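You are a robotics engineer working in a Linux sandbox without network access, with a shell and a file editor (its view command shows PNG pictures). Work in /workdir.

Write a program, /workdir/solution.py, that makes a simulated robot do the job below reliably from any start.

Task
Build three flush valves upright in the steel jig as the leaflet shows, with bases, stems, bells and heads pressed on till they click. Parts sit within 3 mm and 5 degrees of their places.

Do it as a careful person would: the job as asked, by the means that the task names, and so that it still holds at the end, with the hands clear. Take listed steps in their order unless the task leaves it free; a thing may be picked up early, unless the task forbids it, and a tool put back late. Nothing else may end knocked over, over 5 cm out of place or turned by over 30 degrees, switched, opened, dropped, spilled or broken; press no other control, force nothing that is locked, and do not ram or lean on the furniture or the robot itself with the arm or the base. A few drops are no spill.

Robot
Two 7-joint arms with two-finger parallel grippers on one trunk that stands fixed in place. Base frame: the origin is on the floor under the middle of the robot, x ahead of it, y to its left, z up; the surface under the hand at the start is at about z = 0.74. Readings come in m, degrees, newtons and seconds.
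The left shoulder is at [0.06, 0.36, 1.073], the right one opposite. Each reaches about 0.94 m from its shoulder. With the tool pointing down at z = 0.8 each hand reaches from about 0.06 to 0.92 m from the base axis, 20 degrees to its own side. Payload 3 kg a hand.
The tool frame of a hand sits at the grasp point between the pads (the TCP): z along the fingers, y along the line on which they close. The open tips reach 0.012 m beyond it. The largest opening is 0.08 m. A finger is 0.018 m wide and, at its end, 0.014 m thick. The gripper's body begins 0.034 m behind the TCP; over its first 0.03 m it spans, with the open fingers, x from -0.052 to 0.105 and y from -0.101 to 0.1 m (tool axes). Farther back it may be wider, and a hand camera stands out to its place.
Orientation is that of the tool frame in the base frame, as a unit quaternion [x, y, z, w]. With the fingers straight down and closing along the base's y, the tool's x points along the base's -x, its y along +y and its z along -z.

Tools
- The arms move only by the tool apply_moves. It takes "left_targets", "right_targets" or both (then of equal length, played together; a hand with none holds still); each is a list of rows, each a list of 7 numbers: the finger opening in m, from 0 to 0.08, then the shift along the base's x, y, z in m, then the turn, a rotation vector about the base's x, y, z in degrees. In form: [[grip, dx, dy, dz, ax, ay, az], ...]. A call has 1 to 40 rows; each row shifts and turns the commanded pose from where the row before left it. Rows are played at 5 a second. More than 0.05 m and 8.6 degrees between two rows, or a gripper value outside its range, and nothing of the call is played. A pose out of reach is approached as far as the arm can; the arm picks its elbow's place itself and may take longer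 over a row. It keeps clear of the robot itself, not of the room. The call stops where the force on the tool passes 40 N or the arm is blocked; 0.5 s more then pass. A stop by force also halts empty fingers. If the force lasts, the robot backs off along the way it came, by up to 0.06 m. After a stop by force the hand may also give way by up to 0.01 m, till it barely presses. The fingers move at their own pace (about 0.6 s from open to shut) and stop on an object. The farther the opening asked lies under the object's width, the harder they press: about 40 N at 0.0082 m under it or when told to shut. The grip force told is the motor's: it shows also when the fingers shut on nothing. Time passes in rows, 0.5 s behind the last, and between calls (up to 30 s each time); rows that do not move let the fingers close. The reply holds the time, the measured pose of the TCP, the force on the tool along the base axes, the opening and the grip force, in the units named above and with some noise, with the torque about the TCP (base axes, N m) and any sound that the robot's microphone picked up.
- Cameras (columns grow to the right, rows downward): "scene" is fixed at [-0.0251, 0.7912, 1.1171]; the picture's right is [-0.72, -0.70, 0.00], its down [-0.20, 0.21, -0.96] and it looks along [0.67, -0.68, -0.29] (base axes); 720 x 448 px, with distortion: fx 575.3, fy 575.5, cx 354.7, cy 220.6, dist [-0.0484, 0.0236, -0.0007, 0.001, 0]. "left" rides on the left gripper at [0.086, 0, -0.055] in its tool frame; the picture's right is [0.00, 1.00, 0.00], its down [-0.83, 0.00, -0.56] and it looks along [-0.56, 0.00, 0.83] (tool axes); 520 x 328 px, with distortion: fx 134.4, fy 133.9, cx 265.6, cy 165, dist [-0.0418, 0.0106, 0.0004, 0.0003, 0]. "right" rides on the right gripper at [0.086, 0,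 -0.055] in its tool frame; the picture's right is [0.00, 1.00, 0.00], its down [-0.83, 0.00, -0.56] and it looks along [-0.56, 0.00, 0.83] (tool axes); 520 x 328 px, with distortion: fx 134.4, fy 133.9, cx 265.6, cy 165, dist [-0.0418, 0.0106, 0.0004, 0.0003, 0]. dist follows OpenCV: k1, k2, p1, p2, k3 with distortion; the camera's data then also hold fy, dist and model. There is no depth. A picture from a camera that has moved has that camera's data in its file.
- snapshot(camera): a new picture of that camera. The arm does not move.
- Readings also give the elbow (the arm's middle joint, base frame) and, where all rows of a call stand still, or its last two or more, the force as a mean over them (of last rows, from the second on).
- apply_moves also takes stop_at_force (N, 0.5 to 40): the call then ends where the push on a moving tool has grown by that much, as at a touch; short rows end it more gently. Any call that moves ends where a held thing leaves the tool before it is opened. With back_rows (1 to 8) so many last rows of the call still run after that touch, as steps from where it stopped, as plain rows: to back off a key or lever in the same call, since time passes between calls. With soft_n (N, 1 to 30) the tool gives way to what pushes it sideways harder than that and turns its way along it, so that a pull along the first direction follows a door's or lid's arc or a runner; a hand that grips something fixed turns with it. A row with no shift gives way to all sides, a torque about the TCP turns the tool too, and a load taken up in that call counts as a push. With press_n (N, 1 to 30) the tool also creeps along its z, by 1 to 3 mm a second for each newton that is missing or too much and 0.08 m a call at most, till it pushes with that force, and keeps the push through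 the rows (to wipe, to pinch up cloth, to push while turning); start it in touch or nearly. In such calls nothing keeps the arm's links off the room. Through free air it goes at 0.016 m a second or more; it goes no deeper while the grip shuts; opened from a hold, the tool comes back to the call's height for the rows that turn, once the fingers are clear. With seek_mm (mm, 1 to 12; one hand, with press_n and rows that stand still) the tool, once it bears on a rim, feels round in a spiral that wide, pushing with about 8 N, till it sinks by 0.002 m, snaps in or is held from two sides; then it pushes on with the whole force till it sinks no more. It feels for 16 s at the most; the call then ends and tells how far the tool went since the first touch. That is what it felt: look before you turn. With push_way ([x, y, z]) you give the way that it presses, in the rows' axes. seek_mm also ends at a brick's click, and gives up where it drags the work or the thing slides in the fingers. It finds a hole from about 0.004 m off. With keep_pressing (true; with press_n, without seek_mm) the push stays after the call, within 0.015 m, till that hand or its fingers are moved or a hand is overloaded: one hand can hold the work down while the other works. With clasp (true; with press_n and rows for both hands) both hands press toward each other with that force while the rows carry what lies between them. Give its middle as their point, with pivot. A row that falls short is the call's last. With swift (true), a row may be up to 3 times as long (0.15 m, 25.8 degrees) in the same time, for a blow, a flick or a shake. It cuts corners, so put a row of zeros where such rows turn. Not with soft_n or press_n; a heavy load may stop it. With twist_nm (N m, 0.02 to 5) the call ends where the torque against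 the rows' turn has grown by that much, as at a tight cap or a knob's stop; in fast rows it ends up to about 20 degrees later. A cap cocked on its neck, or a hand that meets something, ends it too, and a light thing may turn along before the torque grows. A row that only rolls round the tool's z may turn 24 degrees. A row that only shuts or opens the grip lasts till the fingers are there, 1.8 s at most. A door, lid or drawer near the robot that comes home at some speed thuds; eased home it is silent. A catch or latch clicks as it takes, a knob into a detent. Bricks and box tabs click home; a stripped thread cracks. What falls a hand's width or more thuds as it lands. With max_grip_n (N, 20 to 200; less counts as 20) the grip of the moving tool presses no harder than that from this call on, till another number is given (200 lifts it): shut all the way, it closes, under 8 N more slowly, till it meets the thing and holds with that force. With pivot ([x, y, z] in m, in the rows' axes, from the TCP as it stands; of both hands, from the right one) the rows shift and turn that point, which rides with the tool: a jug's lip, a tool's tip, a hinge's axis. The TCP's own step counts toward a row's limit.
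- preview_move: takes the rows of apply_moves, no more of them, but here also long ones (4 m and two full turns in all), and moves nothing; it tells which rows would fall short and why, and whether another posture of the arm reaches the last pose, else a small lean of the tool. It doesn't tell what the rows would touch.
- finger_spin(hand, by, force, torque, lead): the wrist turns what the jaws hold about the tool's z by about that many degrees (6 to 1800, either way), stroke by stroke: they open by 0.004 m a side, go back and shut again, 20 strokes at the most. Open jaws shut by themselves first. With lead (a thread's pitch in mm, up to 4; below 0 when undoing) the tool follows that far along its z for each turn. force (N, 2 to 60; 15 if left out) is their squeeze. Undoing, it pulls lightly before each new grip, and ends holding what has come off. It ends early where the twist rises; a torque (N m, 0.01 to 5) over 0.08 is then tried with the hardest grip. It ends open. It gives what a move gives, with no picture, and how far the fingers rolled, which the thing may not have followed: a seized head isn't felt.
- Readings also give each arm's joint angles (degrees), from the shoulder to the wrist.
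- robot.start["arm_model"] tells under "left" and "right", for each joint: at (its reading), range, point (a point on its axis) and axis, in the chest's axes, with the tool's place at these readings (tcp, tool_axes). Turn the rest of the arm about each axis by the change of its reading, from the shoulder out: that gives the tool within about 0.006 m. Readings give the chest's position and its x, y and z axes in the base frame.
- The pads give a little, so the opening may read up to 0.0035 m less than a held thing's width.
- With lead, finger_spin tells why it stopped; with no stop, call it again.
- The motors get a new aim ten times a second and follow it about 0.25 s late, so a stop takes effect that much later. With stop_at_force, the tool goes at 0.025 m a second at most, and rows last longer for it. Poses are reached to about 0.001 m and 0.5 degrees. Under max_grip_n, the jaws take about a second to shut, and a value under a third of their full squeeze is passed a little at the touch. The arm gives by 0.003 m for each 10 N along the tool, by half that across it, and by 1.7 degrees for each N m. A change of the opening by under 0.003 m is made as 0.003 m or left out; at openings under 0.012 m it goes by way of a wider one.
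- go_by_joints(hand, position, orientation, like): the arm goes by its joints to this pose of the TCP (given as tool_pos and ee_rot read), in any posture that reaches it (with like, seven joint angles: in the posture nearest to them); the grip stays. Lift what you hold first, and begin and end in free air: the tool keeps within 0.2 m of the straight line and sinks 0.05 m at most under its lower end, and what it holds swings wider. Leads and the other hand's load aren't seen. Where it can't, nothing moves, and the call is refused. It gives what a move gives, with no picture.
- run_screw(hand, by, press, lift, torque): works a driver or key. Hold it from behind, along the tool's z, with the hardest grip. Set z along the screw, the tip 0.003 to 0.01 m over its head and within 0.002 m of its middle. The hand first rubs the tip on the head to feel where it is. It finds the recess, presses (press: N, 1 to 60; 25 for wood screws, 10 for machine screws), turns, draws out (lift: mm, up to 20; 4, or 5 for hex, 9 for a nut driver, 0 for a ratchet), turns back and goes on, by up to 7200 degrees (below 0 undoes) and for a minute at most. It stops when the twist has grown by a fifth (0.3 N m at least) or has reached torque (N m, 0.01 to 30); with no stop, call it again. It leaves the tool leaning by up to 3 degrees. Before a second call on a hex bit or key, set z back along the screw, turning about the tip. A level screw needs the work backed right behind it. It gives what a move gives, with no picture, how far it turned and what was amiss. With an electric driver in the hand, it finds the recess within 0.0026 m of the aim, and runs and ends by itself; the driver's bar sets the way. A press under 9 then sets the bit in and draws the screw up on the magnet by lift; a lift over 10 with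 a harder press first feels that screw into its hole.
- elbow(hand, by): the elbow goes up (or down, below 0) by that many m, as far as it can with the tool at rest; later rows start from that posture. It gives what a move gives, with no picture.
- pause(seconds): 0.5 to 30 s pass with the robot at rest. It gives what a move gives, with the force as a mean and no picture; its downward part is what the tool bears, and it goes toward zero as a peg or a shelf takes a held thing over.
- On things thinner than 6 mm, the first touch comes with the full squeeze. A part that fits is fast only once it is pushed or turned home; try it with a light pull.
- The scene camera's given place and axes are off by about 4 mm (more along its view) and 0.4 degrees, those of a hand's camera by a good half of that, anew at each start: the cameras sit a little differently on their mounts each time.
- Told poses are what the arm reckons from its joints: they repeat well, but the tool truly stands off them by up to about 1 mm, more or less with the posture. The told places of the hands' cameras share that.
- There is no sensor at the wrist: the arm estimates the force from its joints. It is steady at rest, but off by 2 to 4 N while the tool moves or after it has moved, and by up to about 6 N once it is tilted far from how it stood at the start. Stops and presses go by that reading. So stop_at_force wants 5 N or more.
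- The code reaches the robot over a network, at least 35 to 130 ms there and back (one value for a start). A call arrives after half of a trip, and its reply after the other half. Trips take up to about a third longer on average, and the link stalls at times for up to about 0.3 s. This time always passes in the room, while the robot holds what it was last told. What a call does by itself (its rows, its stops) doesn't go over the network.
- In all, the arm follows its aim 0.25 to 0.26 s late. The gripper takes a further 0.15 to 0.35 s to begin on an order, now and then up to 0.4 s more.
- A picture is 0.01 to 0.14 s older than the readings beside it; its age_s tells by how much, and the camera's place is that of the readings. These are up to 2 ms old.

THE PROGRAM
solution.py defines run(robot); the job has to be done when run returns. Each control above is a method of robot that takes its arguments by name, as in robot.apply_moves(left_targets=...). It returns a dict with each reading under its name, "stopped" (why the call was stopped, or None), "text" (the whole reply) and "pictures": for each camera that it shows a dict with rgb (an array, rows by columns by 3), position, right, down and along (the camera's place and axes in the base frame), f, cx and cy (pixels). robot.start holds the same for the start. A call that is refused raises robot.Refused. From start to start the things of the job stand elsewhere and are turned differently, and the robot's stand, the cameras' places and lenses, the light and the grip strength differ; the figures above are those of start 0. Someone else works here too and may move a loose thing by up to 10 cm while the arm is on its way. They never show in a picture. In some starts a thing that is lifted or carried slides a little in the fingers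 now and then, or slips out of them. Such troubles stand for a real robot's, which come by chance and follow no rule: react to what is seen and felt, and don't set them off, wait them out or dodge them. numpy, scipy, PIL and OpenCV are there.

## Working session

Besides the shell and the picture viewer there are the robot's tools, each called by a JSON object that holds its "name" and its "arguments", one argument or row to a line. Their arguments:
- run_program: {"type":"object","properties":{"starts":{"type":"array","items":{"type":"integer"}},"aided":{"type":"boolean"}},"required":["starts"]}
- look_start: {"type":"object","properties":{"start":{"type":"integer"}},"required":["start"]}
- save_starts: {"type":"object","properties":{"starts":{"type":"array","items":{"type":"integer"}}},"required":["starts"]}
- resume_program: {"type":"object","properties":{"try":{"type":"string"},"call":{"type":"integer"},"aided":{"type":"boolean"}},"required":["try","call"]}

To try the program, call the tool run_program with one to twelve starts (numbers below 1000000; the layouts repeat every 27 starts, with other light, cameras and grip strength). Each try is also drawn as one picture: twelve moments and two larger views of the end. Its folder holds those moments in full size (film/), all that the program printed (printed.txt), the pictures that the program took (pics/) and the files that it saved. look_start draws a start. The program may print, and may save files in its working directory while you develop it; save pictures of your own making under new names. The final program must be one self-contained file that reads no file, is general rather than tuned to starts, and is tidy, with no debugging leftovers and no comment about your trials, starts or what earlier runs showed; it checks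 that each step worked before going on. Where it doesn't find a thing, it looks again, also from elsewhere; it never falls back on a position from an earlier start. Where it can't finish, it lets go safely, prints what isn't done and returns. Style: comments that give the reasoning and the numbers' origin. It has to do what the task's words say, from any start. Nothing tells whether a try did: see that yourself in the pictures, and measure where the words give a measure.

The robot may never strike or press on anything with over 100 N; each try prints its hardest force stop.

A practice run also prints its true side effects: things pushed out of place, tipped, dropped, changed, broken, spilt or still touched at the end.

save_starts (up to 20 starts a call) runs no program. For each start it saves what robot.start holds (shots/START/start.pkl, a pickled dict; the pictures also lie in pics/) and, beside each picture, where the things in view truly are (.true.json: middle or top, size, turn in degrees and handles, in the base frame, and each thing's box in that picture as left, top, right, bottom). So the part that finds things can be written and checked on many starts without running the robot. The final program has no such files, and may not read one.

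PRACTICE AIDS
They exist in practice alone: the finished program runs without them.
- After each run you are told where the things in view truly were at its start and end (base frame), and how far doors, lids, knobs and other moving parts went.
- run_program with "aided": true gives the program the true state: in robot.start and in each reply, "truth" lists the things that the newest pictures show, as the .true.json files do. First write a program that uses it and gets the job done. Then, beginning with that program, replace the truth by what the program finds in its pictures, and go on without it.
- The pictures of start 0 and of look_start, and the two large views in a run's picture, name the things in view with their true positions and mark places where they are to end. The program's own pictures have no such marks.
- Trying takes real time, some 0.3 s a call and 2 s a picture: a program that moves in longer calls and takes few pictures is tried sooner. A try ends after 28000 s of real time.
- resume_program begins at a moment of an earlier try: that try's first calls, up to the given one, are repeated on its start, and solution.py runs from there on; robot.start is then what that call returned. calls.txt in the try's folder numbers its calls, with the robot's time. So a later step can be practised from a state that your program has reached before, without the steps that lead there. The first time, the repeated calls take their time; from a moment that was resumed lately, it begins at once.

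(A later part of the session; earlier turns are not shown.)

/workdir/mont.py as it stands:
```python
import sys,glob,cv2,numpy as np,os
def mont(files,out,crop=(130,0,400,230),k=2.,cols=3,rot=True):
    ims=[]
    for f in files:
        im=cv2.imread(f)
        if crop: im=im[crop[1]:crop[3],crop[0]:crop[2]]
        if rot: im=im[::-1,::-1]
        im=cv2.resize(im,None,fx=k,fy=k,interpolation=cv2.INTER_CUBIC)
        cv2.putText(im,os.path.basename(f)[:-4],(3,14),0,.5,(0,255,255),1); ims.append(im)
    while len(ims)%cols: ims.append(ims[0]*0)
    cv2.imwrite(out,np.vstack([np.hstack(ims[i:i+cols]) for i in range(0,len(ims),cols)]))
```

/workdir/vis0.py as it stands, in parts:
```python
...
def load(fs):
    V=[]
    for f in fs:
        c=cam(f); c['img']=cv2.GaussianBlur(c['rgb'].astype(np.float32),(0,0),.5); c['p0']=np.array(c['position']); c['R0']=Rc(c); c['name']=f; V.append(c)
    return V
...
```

{"name": "run_program", "arguments": {
  "starts": [0,1,2,3,4,5,6,7,8],
  "aided": true
}}

```text
start 0: the program ran to its end; ended at 79 s after 66 calls; force stops 0; side effects: none; picture: runs/007_start0/film.png
truly, at the start (base frame, m): outlet washer middle [0.467, 0.427, 0.759], turned -90.0 degrees; disc seal middle [0.569, 0.427, 0.76], turned -90.0 degrees; outlet washer middle [0.467, 0.33, 0.759], turned -90.0 degrees; disc seal middle [0.569, 0.33, 0.76], turned -90.0 degrees; outlet washer middle [0.467, 0.233, 0.759], turned -90.0 degrees; disc seal middle [0.569, 0.233, 0.76], turned -90.0 degrees; outlet base middle [0.675, 0.427, 0.787], turned -90.0 degrees; overflow stem middle [0.689, -0.223, 0.866], turned -90.0 degrees; valve bell middle [0.576, -0.225, 0.805], turned -89.0 degrees; lifting head middle [0.44, -0.127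, 0.754], turned 3.0 degrees; outlet base middle [0.675, 0.33, 0.787], turned -65.0 degrees; overflow stem middle [0.715, -0.295, 0.768], turned 34.0 degrees; valve bell middle [0.578, -0.322, 0.805], turned -49.0 degrees; lifting head middle [0.396, -0.266, 0.758], turned 148.0 degrees; outlet base middle [0.675, 0.233, 0.787], turned -40.0 degrees; overflow stem middle [0.888, -0.385, 0.763], turned -92.0 degrees
truly, at the end (base frame, m): outlet washer middle [0.467, 0.427, 0.759], turned -90.0 degrees; disc seal middle [0.569, 0.427, 0.76], turned -90.0 degrees; outlet washer middle [0.467, 0.33, 0.759], turned -90.0 degrees; disc seal middle [0.569, 0.33, 0.76], turned -90.0 degrees; outlet washer middle [0.467, 0.233, 0.759], turned -90.0 degrees; disc seal middle [0.569, 0.233, 0.76], turned -90.0 degrees; outlet base middle [0.675, 0.427, 0.787], turned -90.0 degrees; overflow stem middle [0.689, -0.223, 0.866], turned -90.0 degrees; valve bell middle [0.576, -0.225, 0.805], turned -89.0 degrees; lifting head middle [0.44, -0.127, 0.754], turned 3.0 degrees; outlet base middle [0.675, 0.33, 0.787], turned -65.0 degrees; overflow stem middle [0.715, -0.295, 0.768], turned 34.0 degrees; valve bell middle [0.578, -0.322, 0.805], turned -49.0 degrees; lifting head middle [0.396, -0.266, 0.758], turned 148.0 degrees; outlet base middle [0.675, 0.233, 0.787], turned -40.0 degrees; overflow stem middle [0.888, -0.385, 0.763], turned -92.0 degrees

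start 1: the program ran to its end; ended at 84 s after 66 calls; force stops 0; side effects: none; picture: runs/007_start1/film.png
truly, at the start (base frame, m): outlet washer middle [0.467, 0.377, 0.759], turned -90.0 degrees; disc seal middle [0.569, 0.377, 0.76], turned -90.0 degrees; outlet washer middle [0.467, 0.28, 0.759], turned -90.0 degrees; disc seal middle [0.569, 0.28, 0.76], turned -90.0 degrees; outlet washer middle [0.467, 0.183, 0.759], turned -90.0 degrees; disc seal middle [0.569, 0.183, 0.76], turned -90.0 degrees; outlet base middle [0.675, 0.377, 0.787], turned -90.0 degrees; overflow stem middle [0.681, -0.263, 0.866], turned -90.0 degrees; valve bell middle [0.4, -0.067, 0.776], turned 123.0 degrees; lifting head middle [0.479, -0.188, 0.754], turned 9.0 degrees; outlet base middle [0.675, 0.28, 0.787], turned -65.0 degrees; overflow stem middle [0.774, -0.365, 0.763], turned 0.0 degrees; valve bell middle [0.569, -0.36, 0.805], turned -50.0 degrees; lifting head middle [0.42, -0.355, 0.76], turned 126.0 degrees; outlet base middle [0.675, 0.183, 0.787], turned -40.0 degrees; overflow stem middle [0.886, -0.472, 0.764], turned -68.0 degrees
truly, at the end (base frame, m): outlet washer middle [0.467, 0.377, 0.759], turned -90.0 degrees; disc seal middle [0.569, 0.377, 0.76], turned -90.0 degrees; outlet washer middle [0.467, 0.28, 0.759], turned -90.0 degrees; disc seal middle [0.569, 0.28, 0.76], turned -90.0 degrees; outlet washer middle [0.467, 0.183, 0.759], turned -90.0 degrees; disc seal middle [0.569, 0.183, 0.76], turned -90.0 degrees; outlet base middle [0.675, 0.377, 0.787], turned -90.0 degrees; overflow stem middle [0.681, -0.263, 0.866], turned -90.0 degrees; valve bell middle [0.4, -0.067, 0.776], turned 123.0 degrees;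 lifting head middle [0.479, -0.188, 0.754], turned 9.0 degrees; outlet base middle [0.675, 0.28, 0.787], turned -65.0 degrees; overflow stem middle [0.774, -0.365, 0.763], turned 0.0 degrees; valve bell middle [0.569, -0.36, 0.805], turned -50.0 degrees; lifting head middle [0.42, -0.355, 0.76], turned 126.0 degrees; outlet base middle [0.675, 0.183, 0.787], turned -40.0 degrees; overflow stem middle [0.886, -0.472, 0.764], turned -68.0 degrees

start 2: the program ran to its end; ended at 86 s after 66 calls; force stops 0; side effects: none; picture: runs/007_start2/film.png
truly, at the start (base frame, m): outlet washer middle [0.417, 0.327, 0.759], turned -90.0 degrees; disc seal middle [0.519, 0.327, 0.76], turned -90.0 degrees; outlet washer middle [0.417, 0.23, 0.759], turned -90.0 degrees; disc seal middle [0.519, 0.23, 0.76], turned -90.0 degrees; outlet washer middle [0.417, 0.133, 0.759], turned -90.0 degrees; disc seal middle [0.519, 0.133, 0.76], turned -90.0 degrees; outlet base middle [0.625, 0.327, 0.787], turned -90.0 degrees; overflow stem middle [0.714, -0.358, 0.764], turned 33.0 degrees; valve bell middle [0.519, -0.313, 0.805], turned -90.0 degrees; lifting head middle [0.419, -0.143, 0.754], turned -18.0 degrees; outlet base middle [0.625, 0.23, 0.787], turned -65.0 degrees; overflow stem middle [0.631, -0.41, 0.866], turned -90.0 degrees; valve bell middle [0.519, -0.41, 0.805], turned -50.0 degrees; lifting head middle [0.351, -0.305, 0.758], turned -10.0 degrees; outlet base middle [0.625, 0.133, 0.787], turned -40.0 degrees; overflow stem middle [0.654, -0.548, 0.764], turned -99.0 degrees
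truly, at the end (base frame, m): outlet washer middle [0.417, 0.327, 0.759], turned -90.0 degrees; disc seal middle [0.519, 0.327, 0.76], turned -90.0 degrees; outlet washer middle [0.417, 0.23, 0.759], turned -90.0 degrees; disc seal middle [0.519, 0.23, 0.76], turned -90.0 degrees; outlet washer middle [0.417, 0.133, 0.759], turned -90.0 degrees; disc seal middle [0.519, 0.133, 0.76], turned -90.0 degrees; outlet base middle [0.625, 0.327, 0.787], turned -90.0 degrees; overflow stem middle [0.714, -0.358, 0.764], turned 33.0 degrees; valve bell middle [0.519, -0.313, 0.805], turned -90.0 degrees; lifting head middle [0.419, -0.143, 0.754], turned -18.0 degrees; outlet base middle [0.625, 0.23, 0.787], turned -65.0 degrees; overflow stem middle [0.631, -0.41, 0.866], turned -90.0 degrees; valve bell middle [0.519, -0.41, 0.805], turned -50.0 degrees; lifting head middle [0.351, -0.305, 0.758], turned -10.0 degrees; outlet base middle [0.625, 0.133, 0.787], turned -40.0 degrees; overflow stem middle [0.654, -0.548, 0.764], turned -99.0 degrees

start 3: the program ran to its end; ended at 83 s after 66 calls; force stops 0; side effects: none; picture: runs/007_start3/film.png
truly, at the start (base frame, m): outlet washer middle [0.467, 0.327, 0.759], turned -90.0 degrees; disc seal middle [0.569, 0.327, 0.76], turned -90.0 degrees; outlet washer middle [0.467, 0.23, 0.759], turned -90.0 degrees; disc seal middle [0.569, 0.23, 0.76], turned -90.0 degrees; outlet washer middle [0.467, 0.133, 0.759], turned -90.0 degrees; disc seal middle [0.569, 0.133, 0.76], turned -90.0 degrees; outlet base middle [0.675, 0.327, 0.787], turned -90.0 degrees; overflow stem middle [0.788, -0.367, 0.764], turned 3.0 degrees; valve bell middle [0.408, -0.142, 0.776], turned 164.0 degrees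; lifting head middle [0.429, -0.271, 0.76], turned 160.0 degrees; outlet base middle [0.675, 0.23, 0.787], turned -65.0 degrees; overflow stem middle [0.646, -0.286, 0.768], turned 173.0 degrees; valve bell middle [0.567, -0.411, 0.805], turned -50.0 degrees; lifting head middle [0.386, -0.498, 0.757], turned 125.0 degrees; outlet base middle [0.675, 0.133, 0.787], turned -40.0 degrees; overflow stem middle [0.738, -0.522, 0.768], turned 82.0 degrees
truly, at the end (base frame, m): outlet washer middle [0.467, 0.327, 0.759], turned -90.0 degrees; disc seal middle [0.569, 0.327, 0.76], turned -90.0 degrees; outlet washer middle [0.467, 0.23, 0.759], turned -90.0 degrees; disc seal middle [0.569, 0.23, 0.76], turned -90.0 degrees; outlet washer middle [0.467, 0.133, 0.759], turned -90.0 degrees; disc seal middle [0.569, 0.133, 0.76], turned -90.0 degrees; outlet base middle [0.675, 0.327, 0.787], turned -90.0 degrees; overflow stem middle [0.788, -0.367, 0.764], turned 3.0 degrees; valve bell middle [0.408, -0.142, 0.776], turned 164.0 degrees; lifting head middle [0.429, -0.271, 0.76], turned 160.0 degrees; outlet base middle [0.675, 0.23, 0.787], turned -65.0 degrees; overflow stem middle [0.646, -0.286, 0.768], turned 173.0 degrees; valve bell middle [0.567, -0.411, 0.805], turned -50.0 degrees; lifting head middle [0.386, -0.498, 0.757], turned 125.0 degrees; outlet base middle [0.675, 0.133, 0.787], turned -40.0 degrees; overflow stem middle [0.738, -0.522, 0.768], turned 82.0 degrees

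start 4: the program ran to its end; ended at 81 s after 66 calls; force stops 0; side effects: none; picture: runs/007_start4/film.png
truly, at the start (base frame, m): outlet washer middle [0.412, 0.323, 0.759], turned -87.0 degrees; disc seal middle [0.514, 0.329, 0.76], turned -87.0 degrees; outlet washer middle [0.417, 0.226, 0.759], turned -87.0 degrees; disc seal middle [0.519, 0.232, 0.76], turned -87.0 degrees; outlet washer middle [0.423, 0.13, 0.759], turned -87.0 degrees; disc seal middle [0.524, 0.135, 0.76], turned -87.0 degrees; outlet base middle [0.62, 0.334, 0.787], turned -87.0 degrees; overflow stem middle [0.631, -0.313, 0.866], turned -90.0 degrees; valve bell middle [0.362, -0.176, 0.776], turned -159.0 degrees; lifting head middle [0.37, -0.322, 0.76], turned -142.0 degrees; outlet base middle [0.625, 0.238, 0.787], turned -62.0 degrees; overflow stem middle [0.494, -0.471, 0.769], turned -134.0 degrees; valve bell middle [0.519, -0.41, 0.805], turned -50.0 degrees; lifting head middle [0.368, -0.407, 0.76], turned -148.0 degrees; outlet base middle [0.63, 0.141, 0.787], turned -37.0 degrees; overflow stem middle [0.834, -0.546, 0.764], turned -58.0 degrees
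truly, at the end (base frame, m): outlet washer middle [0.412, 0.323, 0.759], turned -87.0 degrees; disc seal middle [0.514, 0.329, 0.76], turned -87.0 degrees; outlet washer middle [0.417, 0.226, 0.759], turned -87.0 degrees; disc seal middle [0.519, 0.232, 0.76], turned -87.0 degrees; outlet washer middle [0.423, 0.13, 0.759], turned -87.0 degrees; disc seal middle [0.524, 0.135, 0.76], turned -87.0 degrees; outlet base middle [0.62, 0.334, 0.787], turned -87.0 degrees; overflow stem middle [0.631, -0.313, 0.866], turned -90.0 degrees; valve bell middle [0.362, -0.176, 0.776], turned -159.0 degrees; lifting head middle [0.37, -0.322, 0.76], turned -142.0 degrees; outlet base middle [0.625, 0.238, 0.787], turned -62.0 degrees; overflow stem middle [0.494, -0.471, 0.769], turned -134.0 degrees; valve bell middle [0.519, -0.41, 0.805], turned -50.0 degrees; lifting head middle [0.368, -0.407, 0.76], turned -148.0 degrees; outlet base middle [0.63, 0.141, 0.787], turned -37.0 degrees; overflow stem middle [0.834, -0.546, 0.764], turned -58.0 degrees

start 5: the program ran to its end; ended at 85 s after 66 calls; force stops 0; side effects: none; picture: runs/007_start5/film.png
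truly, at the start (base frame, m): outlet washer middle [0.567, 0.427, 0.759], turned -90.0 degrees; disc seal middle [0.669, 0.427, 0.76], turned -90.0 degrees; outlet washer middle [0.567, 0.33, 0.759], turned -90.0 degrees; disc seal middle [0.669, 0.33, 0.76], turned -90.0 degrees; outlet washer middle [0.567, 0.233, 0.759], turned -90.0 degrees; disc seal middle [0.669, 0.233, 0.76], turned -90.0 degrees; outlet base middle [0.775, 0.427, 0.787], turned -90.0 degrees; overflow stem middle [0.785, -0.217, 0.866], turned -90.0 degrees; valve bell middle [0.547, -0.053, 0.776], turned 112.0 degrees; lifting head middle [0.699, -0.212, 0.76], turned 61.0 degrees; outlet base middle [0.775, 0.33, 0.787], turned -65.0 degrees; overflow stem middle [0.823, -0.285, 0.765], turned 166.0 degrees; valve bell middle [0.672, -0.314, 0.805], turned -50.0 degrees; lifting head middle [0.562, -0.32, 0.76], turned -90.0 degrees; outlet base middle [0.775, 0.233, 0.787], turned -40.0 degrees; overflow stem middle [0.849, -0.479, 0.763], turned -81.0 degrees
truly, at the end (base frame, m): outlet washer middle [0.567, 0.427, 0.759], turned -90.0 degrees; disc seal middle [0.669, 0.427, 0.76], turned -90.0 degrees; outlet washer middle [0.567, 0.33, 0.759], turned -90.0 degrees; disc seal middle [0.669, 0.33, 0.76], turned -90.0 degrees; outlet washer middle [0.567, 0.233, 0.759], turned -90.0 degrees; disc seal middle [0.669, 0.233, 0.76], turned -90.0 degrees; outlet base middle [0.775, 0.427, 0.787], turned -90.0 degrees; overflow stem middle [0.785, -0.217, 0.866], turned -90.0 degrees; valve bell middle [0.547, -0.053, 0.776], turned 112.0 degrees; lifting head middle [0.699, -0.212, 0.76], turned 61.0 degrees; outlet base middle [0.775, 0.33, 0.787], turned -65.0 degrees; overflow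 stem middle [0.823, -0.285, 0.765], turned 166.0 degrees; valve bell middle [0.672, -0.314, 0.805], turned -50.0 degrees; lifting head middle [0.562, -0.32, 0.76], turned -90.0 degrees; outlet base middle [0.775, 0.233, 0.787], turned -40.0 degrees; overflow stem middle [0.849, -0.479, 0.763], turned -81.0 degrees

start 6: the program ran to its end; ended at 79 s after 66 calls; force stops 0; side effects: none; picture: runs/007_start6/film.png
truly, at the start (base frame, m): outlet washer middle [0.563, 0.433, 0.759], turned -88.0 degrees; disc seal middle [0.665, 0.436, 0.76], turned -88.0 degrees; outlet washer middle [0.566, 0.336, 0.759], turned -88.0 degrees; disc seal middle [0.668, 0.339, 0.76], turned -88.0 degrees; outlet washer middle [0.568, 0.239, 0.759], turned -88.0 degrees; disc seal middle [0.67, 0.242, 0.76], turned -88.0 degrees; outlet base middle [0.771, 0.439, 0.787], turned -88.0 degrees; overflow stem middle [0.783, -0.213, 0.866], turned -89.0 degrees; valve bell middle [0.671, -0.216, 0.805], turned -89.0 degrees; lifting head middle [0.534, -0.098, 0.754], turned 27.0 degrees; outlet base middle [0.774, 0.342, 0.787], turned -63.0 degrees; overflow stem middle [0.785, -0.31, 0.866], turned -89.0 degrees; valve bell middle [0.673, -0.313, 0.805], turned -49.0 degrees; lifting head middle [0.505, -0.255, 0.76], turned 32.0 degrees; outlet base middle [0.776, 0.245, 0.787], turned -38.0 degrees; overflow stem middle [0.832, -0.462, 0.763], turned -55.0 degrees
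truly, at the end (base frame, m): outlet washer middle [0.563, 0.433, 0.759], turned -88.0 degrees; disc seal middle [0.665, 0.436, 0.76], turned -88.0 degrees; outlet washer middle [0.566, 0.336, 0.759], turned -88.0 degrees; disc seal middle [0.668, 0.339, 0.76], turned -88.0 degrees; outlet washer middle [0.568, 0.239, 0.759], turned -88.0 degrees; disc seal middle [0.67, 0.242, 0.76], turned -88.0 degrees; outlet base middle [0.771, 0.439, 0.787], turned -88.0 degrees; overflow stem middle [0.783, -0.213, 0.866], turned -89.0 degrees; valve bell middle [0.671, -0.216, 0.805], turned -89.0 degrees; lifting head middle [0.534, -0.098, 0.754], turned 27.0 degrees; outlet base middle [0.774, 0.342, 0.787], turned -63.0 degrees; overflow stem middle [0.785, -0.31, 0.866], turned -89.0 degrees; valve bell middle [0.673, -0.313, 0.805], turned -49.0 degrees; lifting head middle [0.505, -0.255, 0.76], turned 32.0 degrees; outlet base middle [0.776, 0.245, 0.787], turned -38.0 degrees; overflow stem middle [0.832, -0.462, 0.763], turned -55.0 degrees

start 7: the program ran to its end; ended at 82 s after 66 calls; force stops 0; side effects: none; picture: runs/007_start7/film.png
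truly, at the start (base frame, m): outlet washer middle [0.567, 0.377, 0.759], turned -90.0 degrees; disc seal middle [0.669, 0.377, 0.76], turned -90.0 degrees; outlet washer middle [0.567, 0.28, 0.759], turned -90.0 degrees; disc seal middle [0.669, 0.28, 0.76], turned -90.0 degrees; outlet washer middle [0.567, 0.183, 0.759], turned -90.0 degrees; disc seal middle [0.669, 0.183, 0.76], turned -90.0 degrees; outlet base middle [0.775, 0.377, 0.787], turned -90.0 degrees; overflow stem middle [0.874, -0.352, 0.764], turned 147.0 degrees; valve bell middle [0.534, -0.109, 0.776], turned -149.0 degrees; lifting head middle [0.584, -0.224, 0.76], turned 7.0 degrees; outlet base middle [0.775, 0.28, 0.787], turned -65.0 degrees; overflow stem middle [0.781, -0.36, 0.866], turned -90.0 degrees; valve bell middle [0.669, -0.36, 0.805], turned -50.0 degrees; lifting head middle [0.559, -0.366, 0.76], turned -90.0 degrees; outlet base middle [0.775, 0.183, 0.787], turned -40.0 degrees; overflow stem middle [0.8, -0.496, 0.765], turned 121.0 degrees
truly, at the end (base frame, m): outlet washer middle [0.567, 0.377, 0.759], turned -90.0 degrees; disc seal middle [0.669, 0.377, 0.76], turned -90.0 degrees; outlet washer middle [0.567, 0.28, 0.759], turned -90.0 degrees; disc seal middle [0.669, 0.28, 0.76], turned -90.0 degrees; outlet washer middle [0.567, 0.183, 0.759], turned -90.0 degrees; disc seal middle [0.669, 0.183, 0.76], turned -90.0 degrees; outlet base middle [0.775, 0.377, 0.787], turned -90.0 degrees; overflow stem middle [0.874, -0.352, 0.764], turned 147.0 degrees; valve bell middle [0.534, -0.109, 0.776], turned -149.0 degrees; lifting head middle [0.584, -0.224, 0.76], turned 7.0 degrees; outlet base middle [0.775, 0.28, 0.787], turned -65.0 degrees; overflow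 stem middle [0.781, -0.36, 0.866], turned -90.0 degrees; valve bell middle [0.669, -0.36, 0.805], turned -50.0 degrees; lifting head middle [0.559, -0.366, 0.76], turned -90.0 degrees; outlet base middle [0.775, 0.183, 0.787], turned -40.0 degrees; overflow stem middle [0.8, -0.496, 0.765], turned 121.0 degrees

start 8: the program ran to its end; ended at 81 s after 66 calls; force stops 0; side effects: none; picture: runs/007_start8/film.png
truly, at the start (base frame, m): outlet washer middle [0.417, 0.377, 0.759], turned -90.0 degrees; disc seal middle [0.519, 0.377, 0.76], turned -90.0 degrees; outlet washer middle [0.417, 0.28, 0.759], turned -90.0 degrees; disc seal middle [0.519, 0.28, 0.76], turned -90.0 degrees; outlet washer middle [0.417, 0.183, 0.759], turned -90.0 degrees; disc seal middle [0.519, 0.183, 0.76], turned -90.0 degrees; outlet base middle [0.625, 0.377, 0.787], turned -90.0 degrees; overflow stem middle [0.631, -0.263, 0.866], turned -90.0 degrees; valve bell middle [0.415, -0.128, 0.776], turned -179.0 degrees; lifting head middle [0.356, -0.244, 0.76], turned -129.0 degrees; outlet base middle [0.625, 0.28, 0.787], turned -65.0 degrees; overflow stem middle [0.698, -0.358, 0.763], turned 30.0 degrees; valve bell middle [0.551, -0.383, 0.782], turned -85.0 degrees; lifting head middle [0.409, -0.366, 0.76], turned -90.0 degrees; outlet base middle [0.625, 0.183, 0.787], turned -40.0 degrees; overflow stem middle [0.645, -0.504, 0.768], turned -68.0 degrees
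truly, at the end (base frame, m): outlet washer middle [0.417, 0.377, 0.759], turned -90.0 degrees; disc seal middle [0.519, 0.377, 0.76], turned -90.0 degrees; outlet washer middle [0.417, 0.28, 0.759], turned -90.0 degrees; disc seal middle [0.519, 0.28, 0.76], turned -90.0 degrees; outlet washer middle [0.417, 0.183, 0.759], turned -90.0 degrees; disc seal middle [0.519, 0.183, 0.76], turned -90.0 degrees; outlet base middle [0.625, 0.377, 0.787], turned -90.0 degrees; overflow stem middle [0.631, -0.263, 0.866], turned -90.0 degrees; valve bell middle [0.415, -0.128, 0.776], turned -179.0 degrees; lifting head middle [0.356, -0.244, 0.76], turned -129.0 degrees; outlet base middle [0.625, 0.28, 0.787], turned -65.0 degrees; overflow stem middle [0.698, -0.358, 0.763], turned 30.0 degrees; valve bell middle [0.551, -0.383, 0.782], turned -85.0 degrees; lifting head middle [0.409, -0.366, 0.76], turned -90.0 degrees; outlet base middle [0.625, 0.183, 0.787], turned -40.0 degrees; overflow stem middle [0.645, -0.504, 0.768], turned -68.0 degrees
```

```bash
cd /workdir; cat runs/007_start*/printed.txt | cut -c1-200 | head; python3 -c "
from mont import *
import pickle
fs=sorted(glob.glob('runs/007_start3/pics/*_right.png'))[1:]
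mont([fs[i] for i in (1,3,4,6,8,9,10,11,13,16,18,19)],'v/b.png',k=1,crop=(0,0,520,270),rot=True)
d=pickle.load(open('runs/007_start3/views.pkl','rb'))
for c in d['views'][:21]: print(np.round(c['tool'][0],2),c['q'],len(c['truth']), end=';  ')
print(set(t['name'] for c in d['views'] for t in c['truth']), len(set(tuple(t['centre']) for c in d['views'] for t in c['truth'])))
"
```

```text
[ 0.44 -0.69  1.04] [-17.5, -6.0, -23.1, 129.8, -2.8, 55.8, -39.0] 16;  [ 0.39 -0.44  1.04] [-9.2, -36.2, -4.2, 157.6, -3.0, 58.5, -11.1] 16;  [ 0.39 -0.19  1.04] [7.4, -31.1, 19.3, 152.4, 11.6, 57.8, 17.9] 16;  [ 0.61 -0.19  1.04] [0.1, 7.0, 17.6, 115.0, -2.5, 58.5, 18.8] 16;  [ 0.61 -0.41  1.04] [-11.6, 2.5, 6.5, 120.2, -0.3, 57.3, -5.0] 16;  [ 0.59 -0.64  1.04] [-23.6, 10.3, -4.5, 110.0, 1.0, 59.7, -28.5] 16;  [ 0.79 -0.51  1.04] [-11.9, 39.6, 0.5, 64.9, -0.4, 75.4, -11.4] 16;  [ 0.74 -0.29  1.04] [2.2, 25.5, 4.6, 87.8, -2.2, 66.7, 7.1] 16;  [ 0.74 -0.61  1.04] [-28.5, 35.2, 11.8, 73.0, -7.2, 73.0, -106.4] 16;  [ 0.81 -0.42  1.04] [-13.1, 42.2, 14.1, 61.6, -9.7, 77.1, -90.2] 16;  [ 0.81 -0.42  1.04] [-19.9, 44.4, 25.9, 60.8, -18.0, 78.6, -167.3] 16;  [ 0.59 -0.39  1.04] [-34.9, -1.5, 31.5, 124.8, 0.9, 56.2, -174.0] 16;  [ 0.54 -0.39  1.04] [-41.4, -11.3, 36.7, 133.5, 8.2, 56.0, -69.8] 16;  [ 0.74 -0.34  1.04] [-22.9, 27.6, 30.5, 88.9, -14.9, 67.5, 70.5] 16;  [ 0.49 -0.24  1.04] [-22.7, -19.3, 36.7, 140.0, 14.0, 56.5, 94.6] 16;  [ 0.59 -0.11  1.04] [-17.0, 11.4, 44.6, 112.5, -9.5, 59.5, 91.4] 16;  [ 0.59 -0.11  0.91] [-12.9, 24.0, 39.4, 118.4, -21.1, 44.9, 99.7] 16;  [ 0.59 -0.11  0.91] [-23.2, 28.7, 50.6, 117.7, -30.1, 47.4, 35.1] 16;  [ 0.57 -0.11  0.91] [-14.8, 17.0, 36.5, 133.3, -62.5, 15.5, 67.0] 16;  [ 0.59 -0.11  0.91] [-33.1, 37.8, 62.8, 116.2, -42.6, 53.4, -37.4] 16;  [ 0.59 -0.11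  1.04] [-43.6, 28.7, 77.6, 111.2, -31.1, 65.7, -43.8] 16;  {'outlet washer', 'valve bell', 'outlet base', 'overflow stem', 'lifting head', 'disc seal'} 16
```

View /workdir/v/b.png

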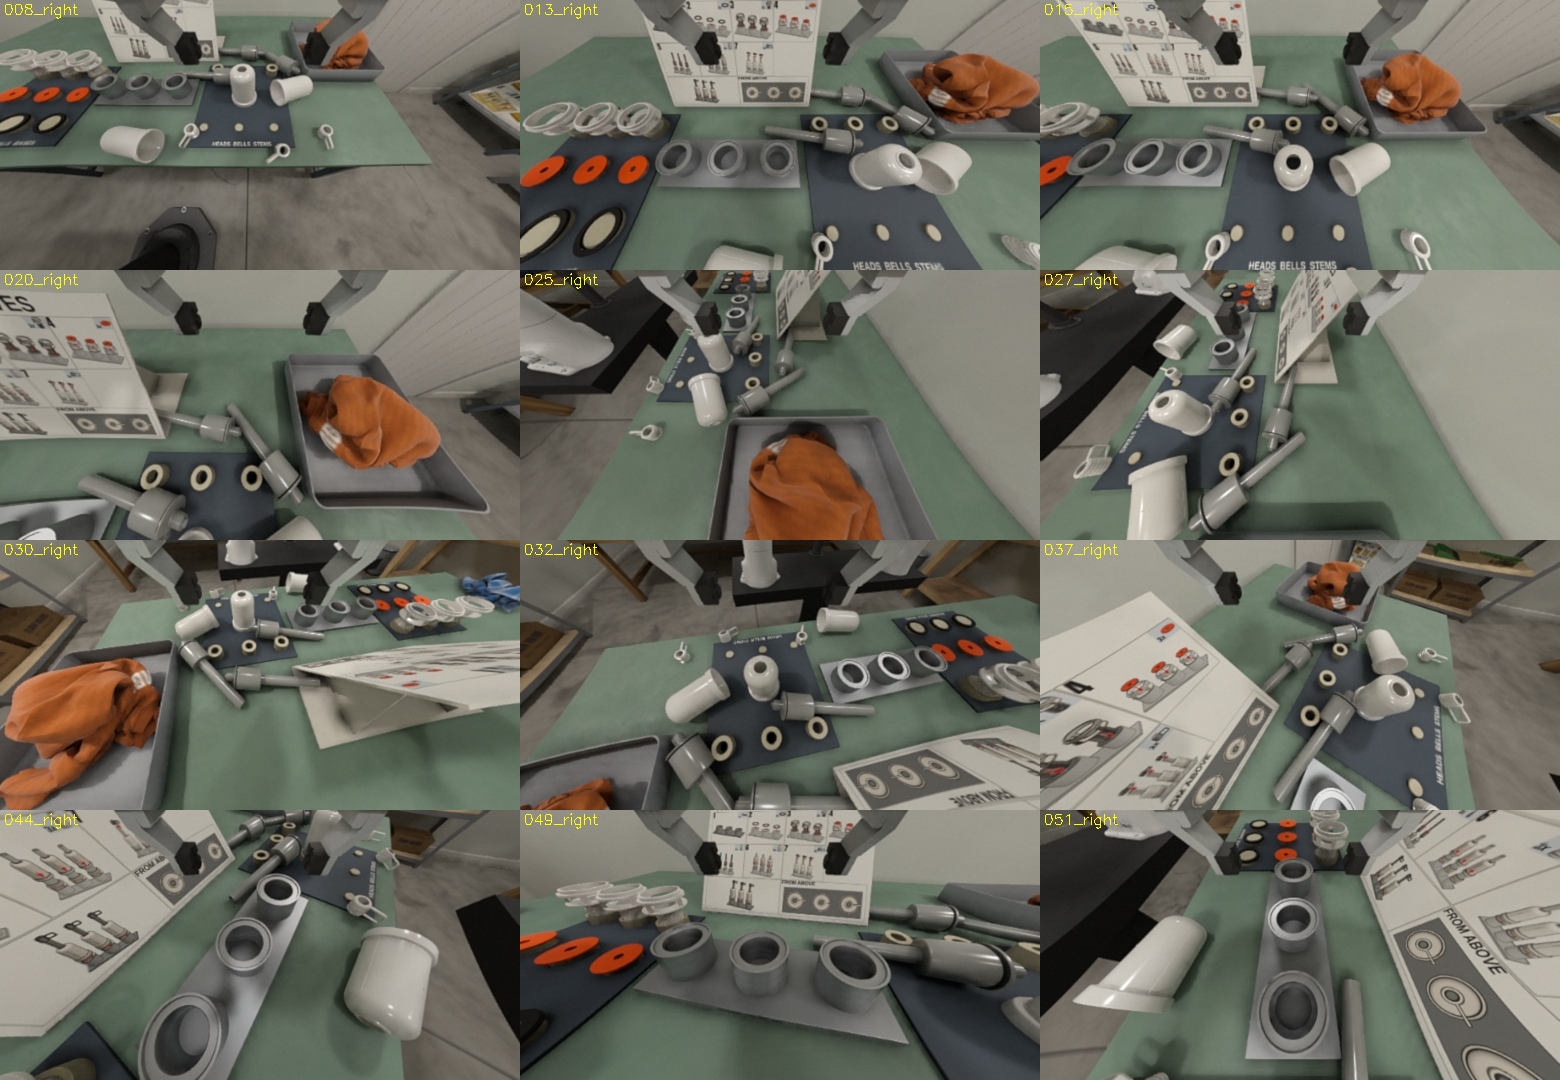

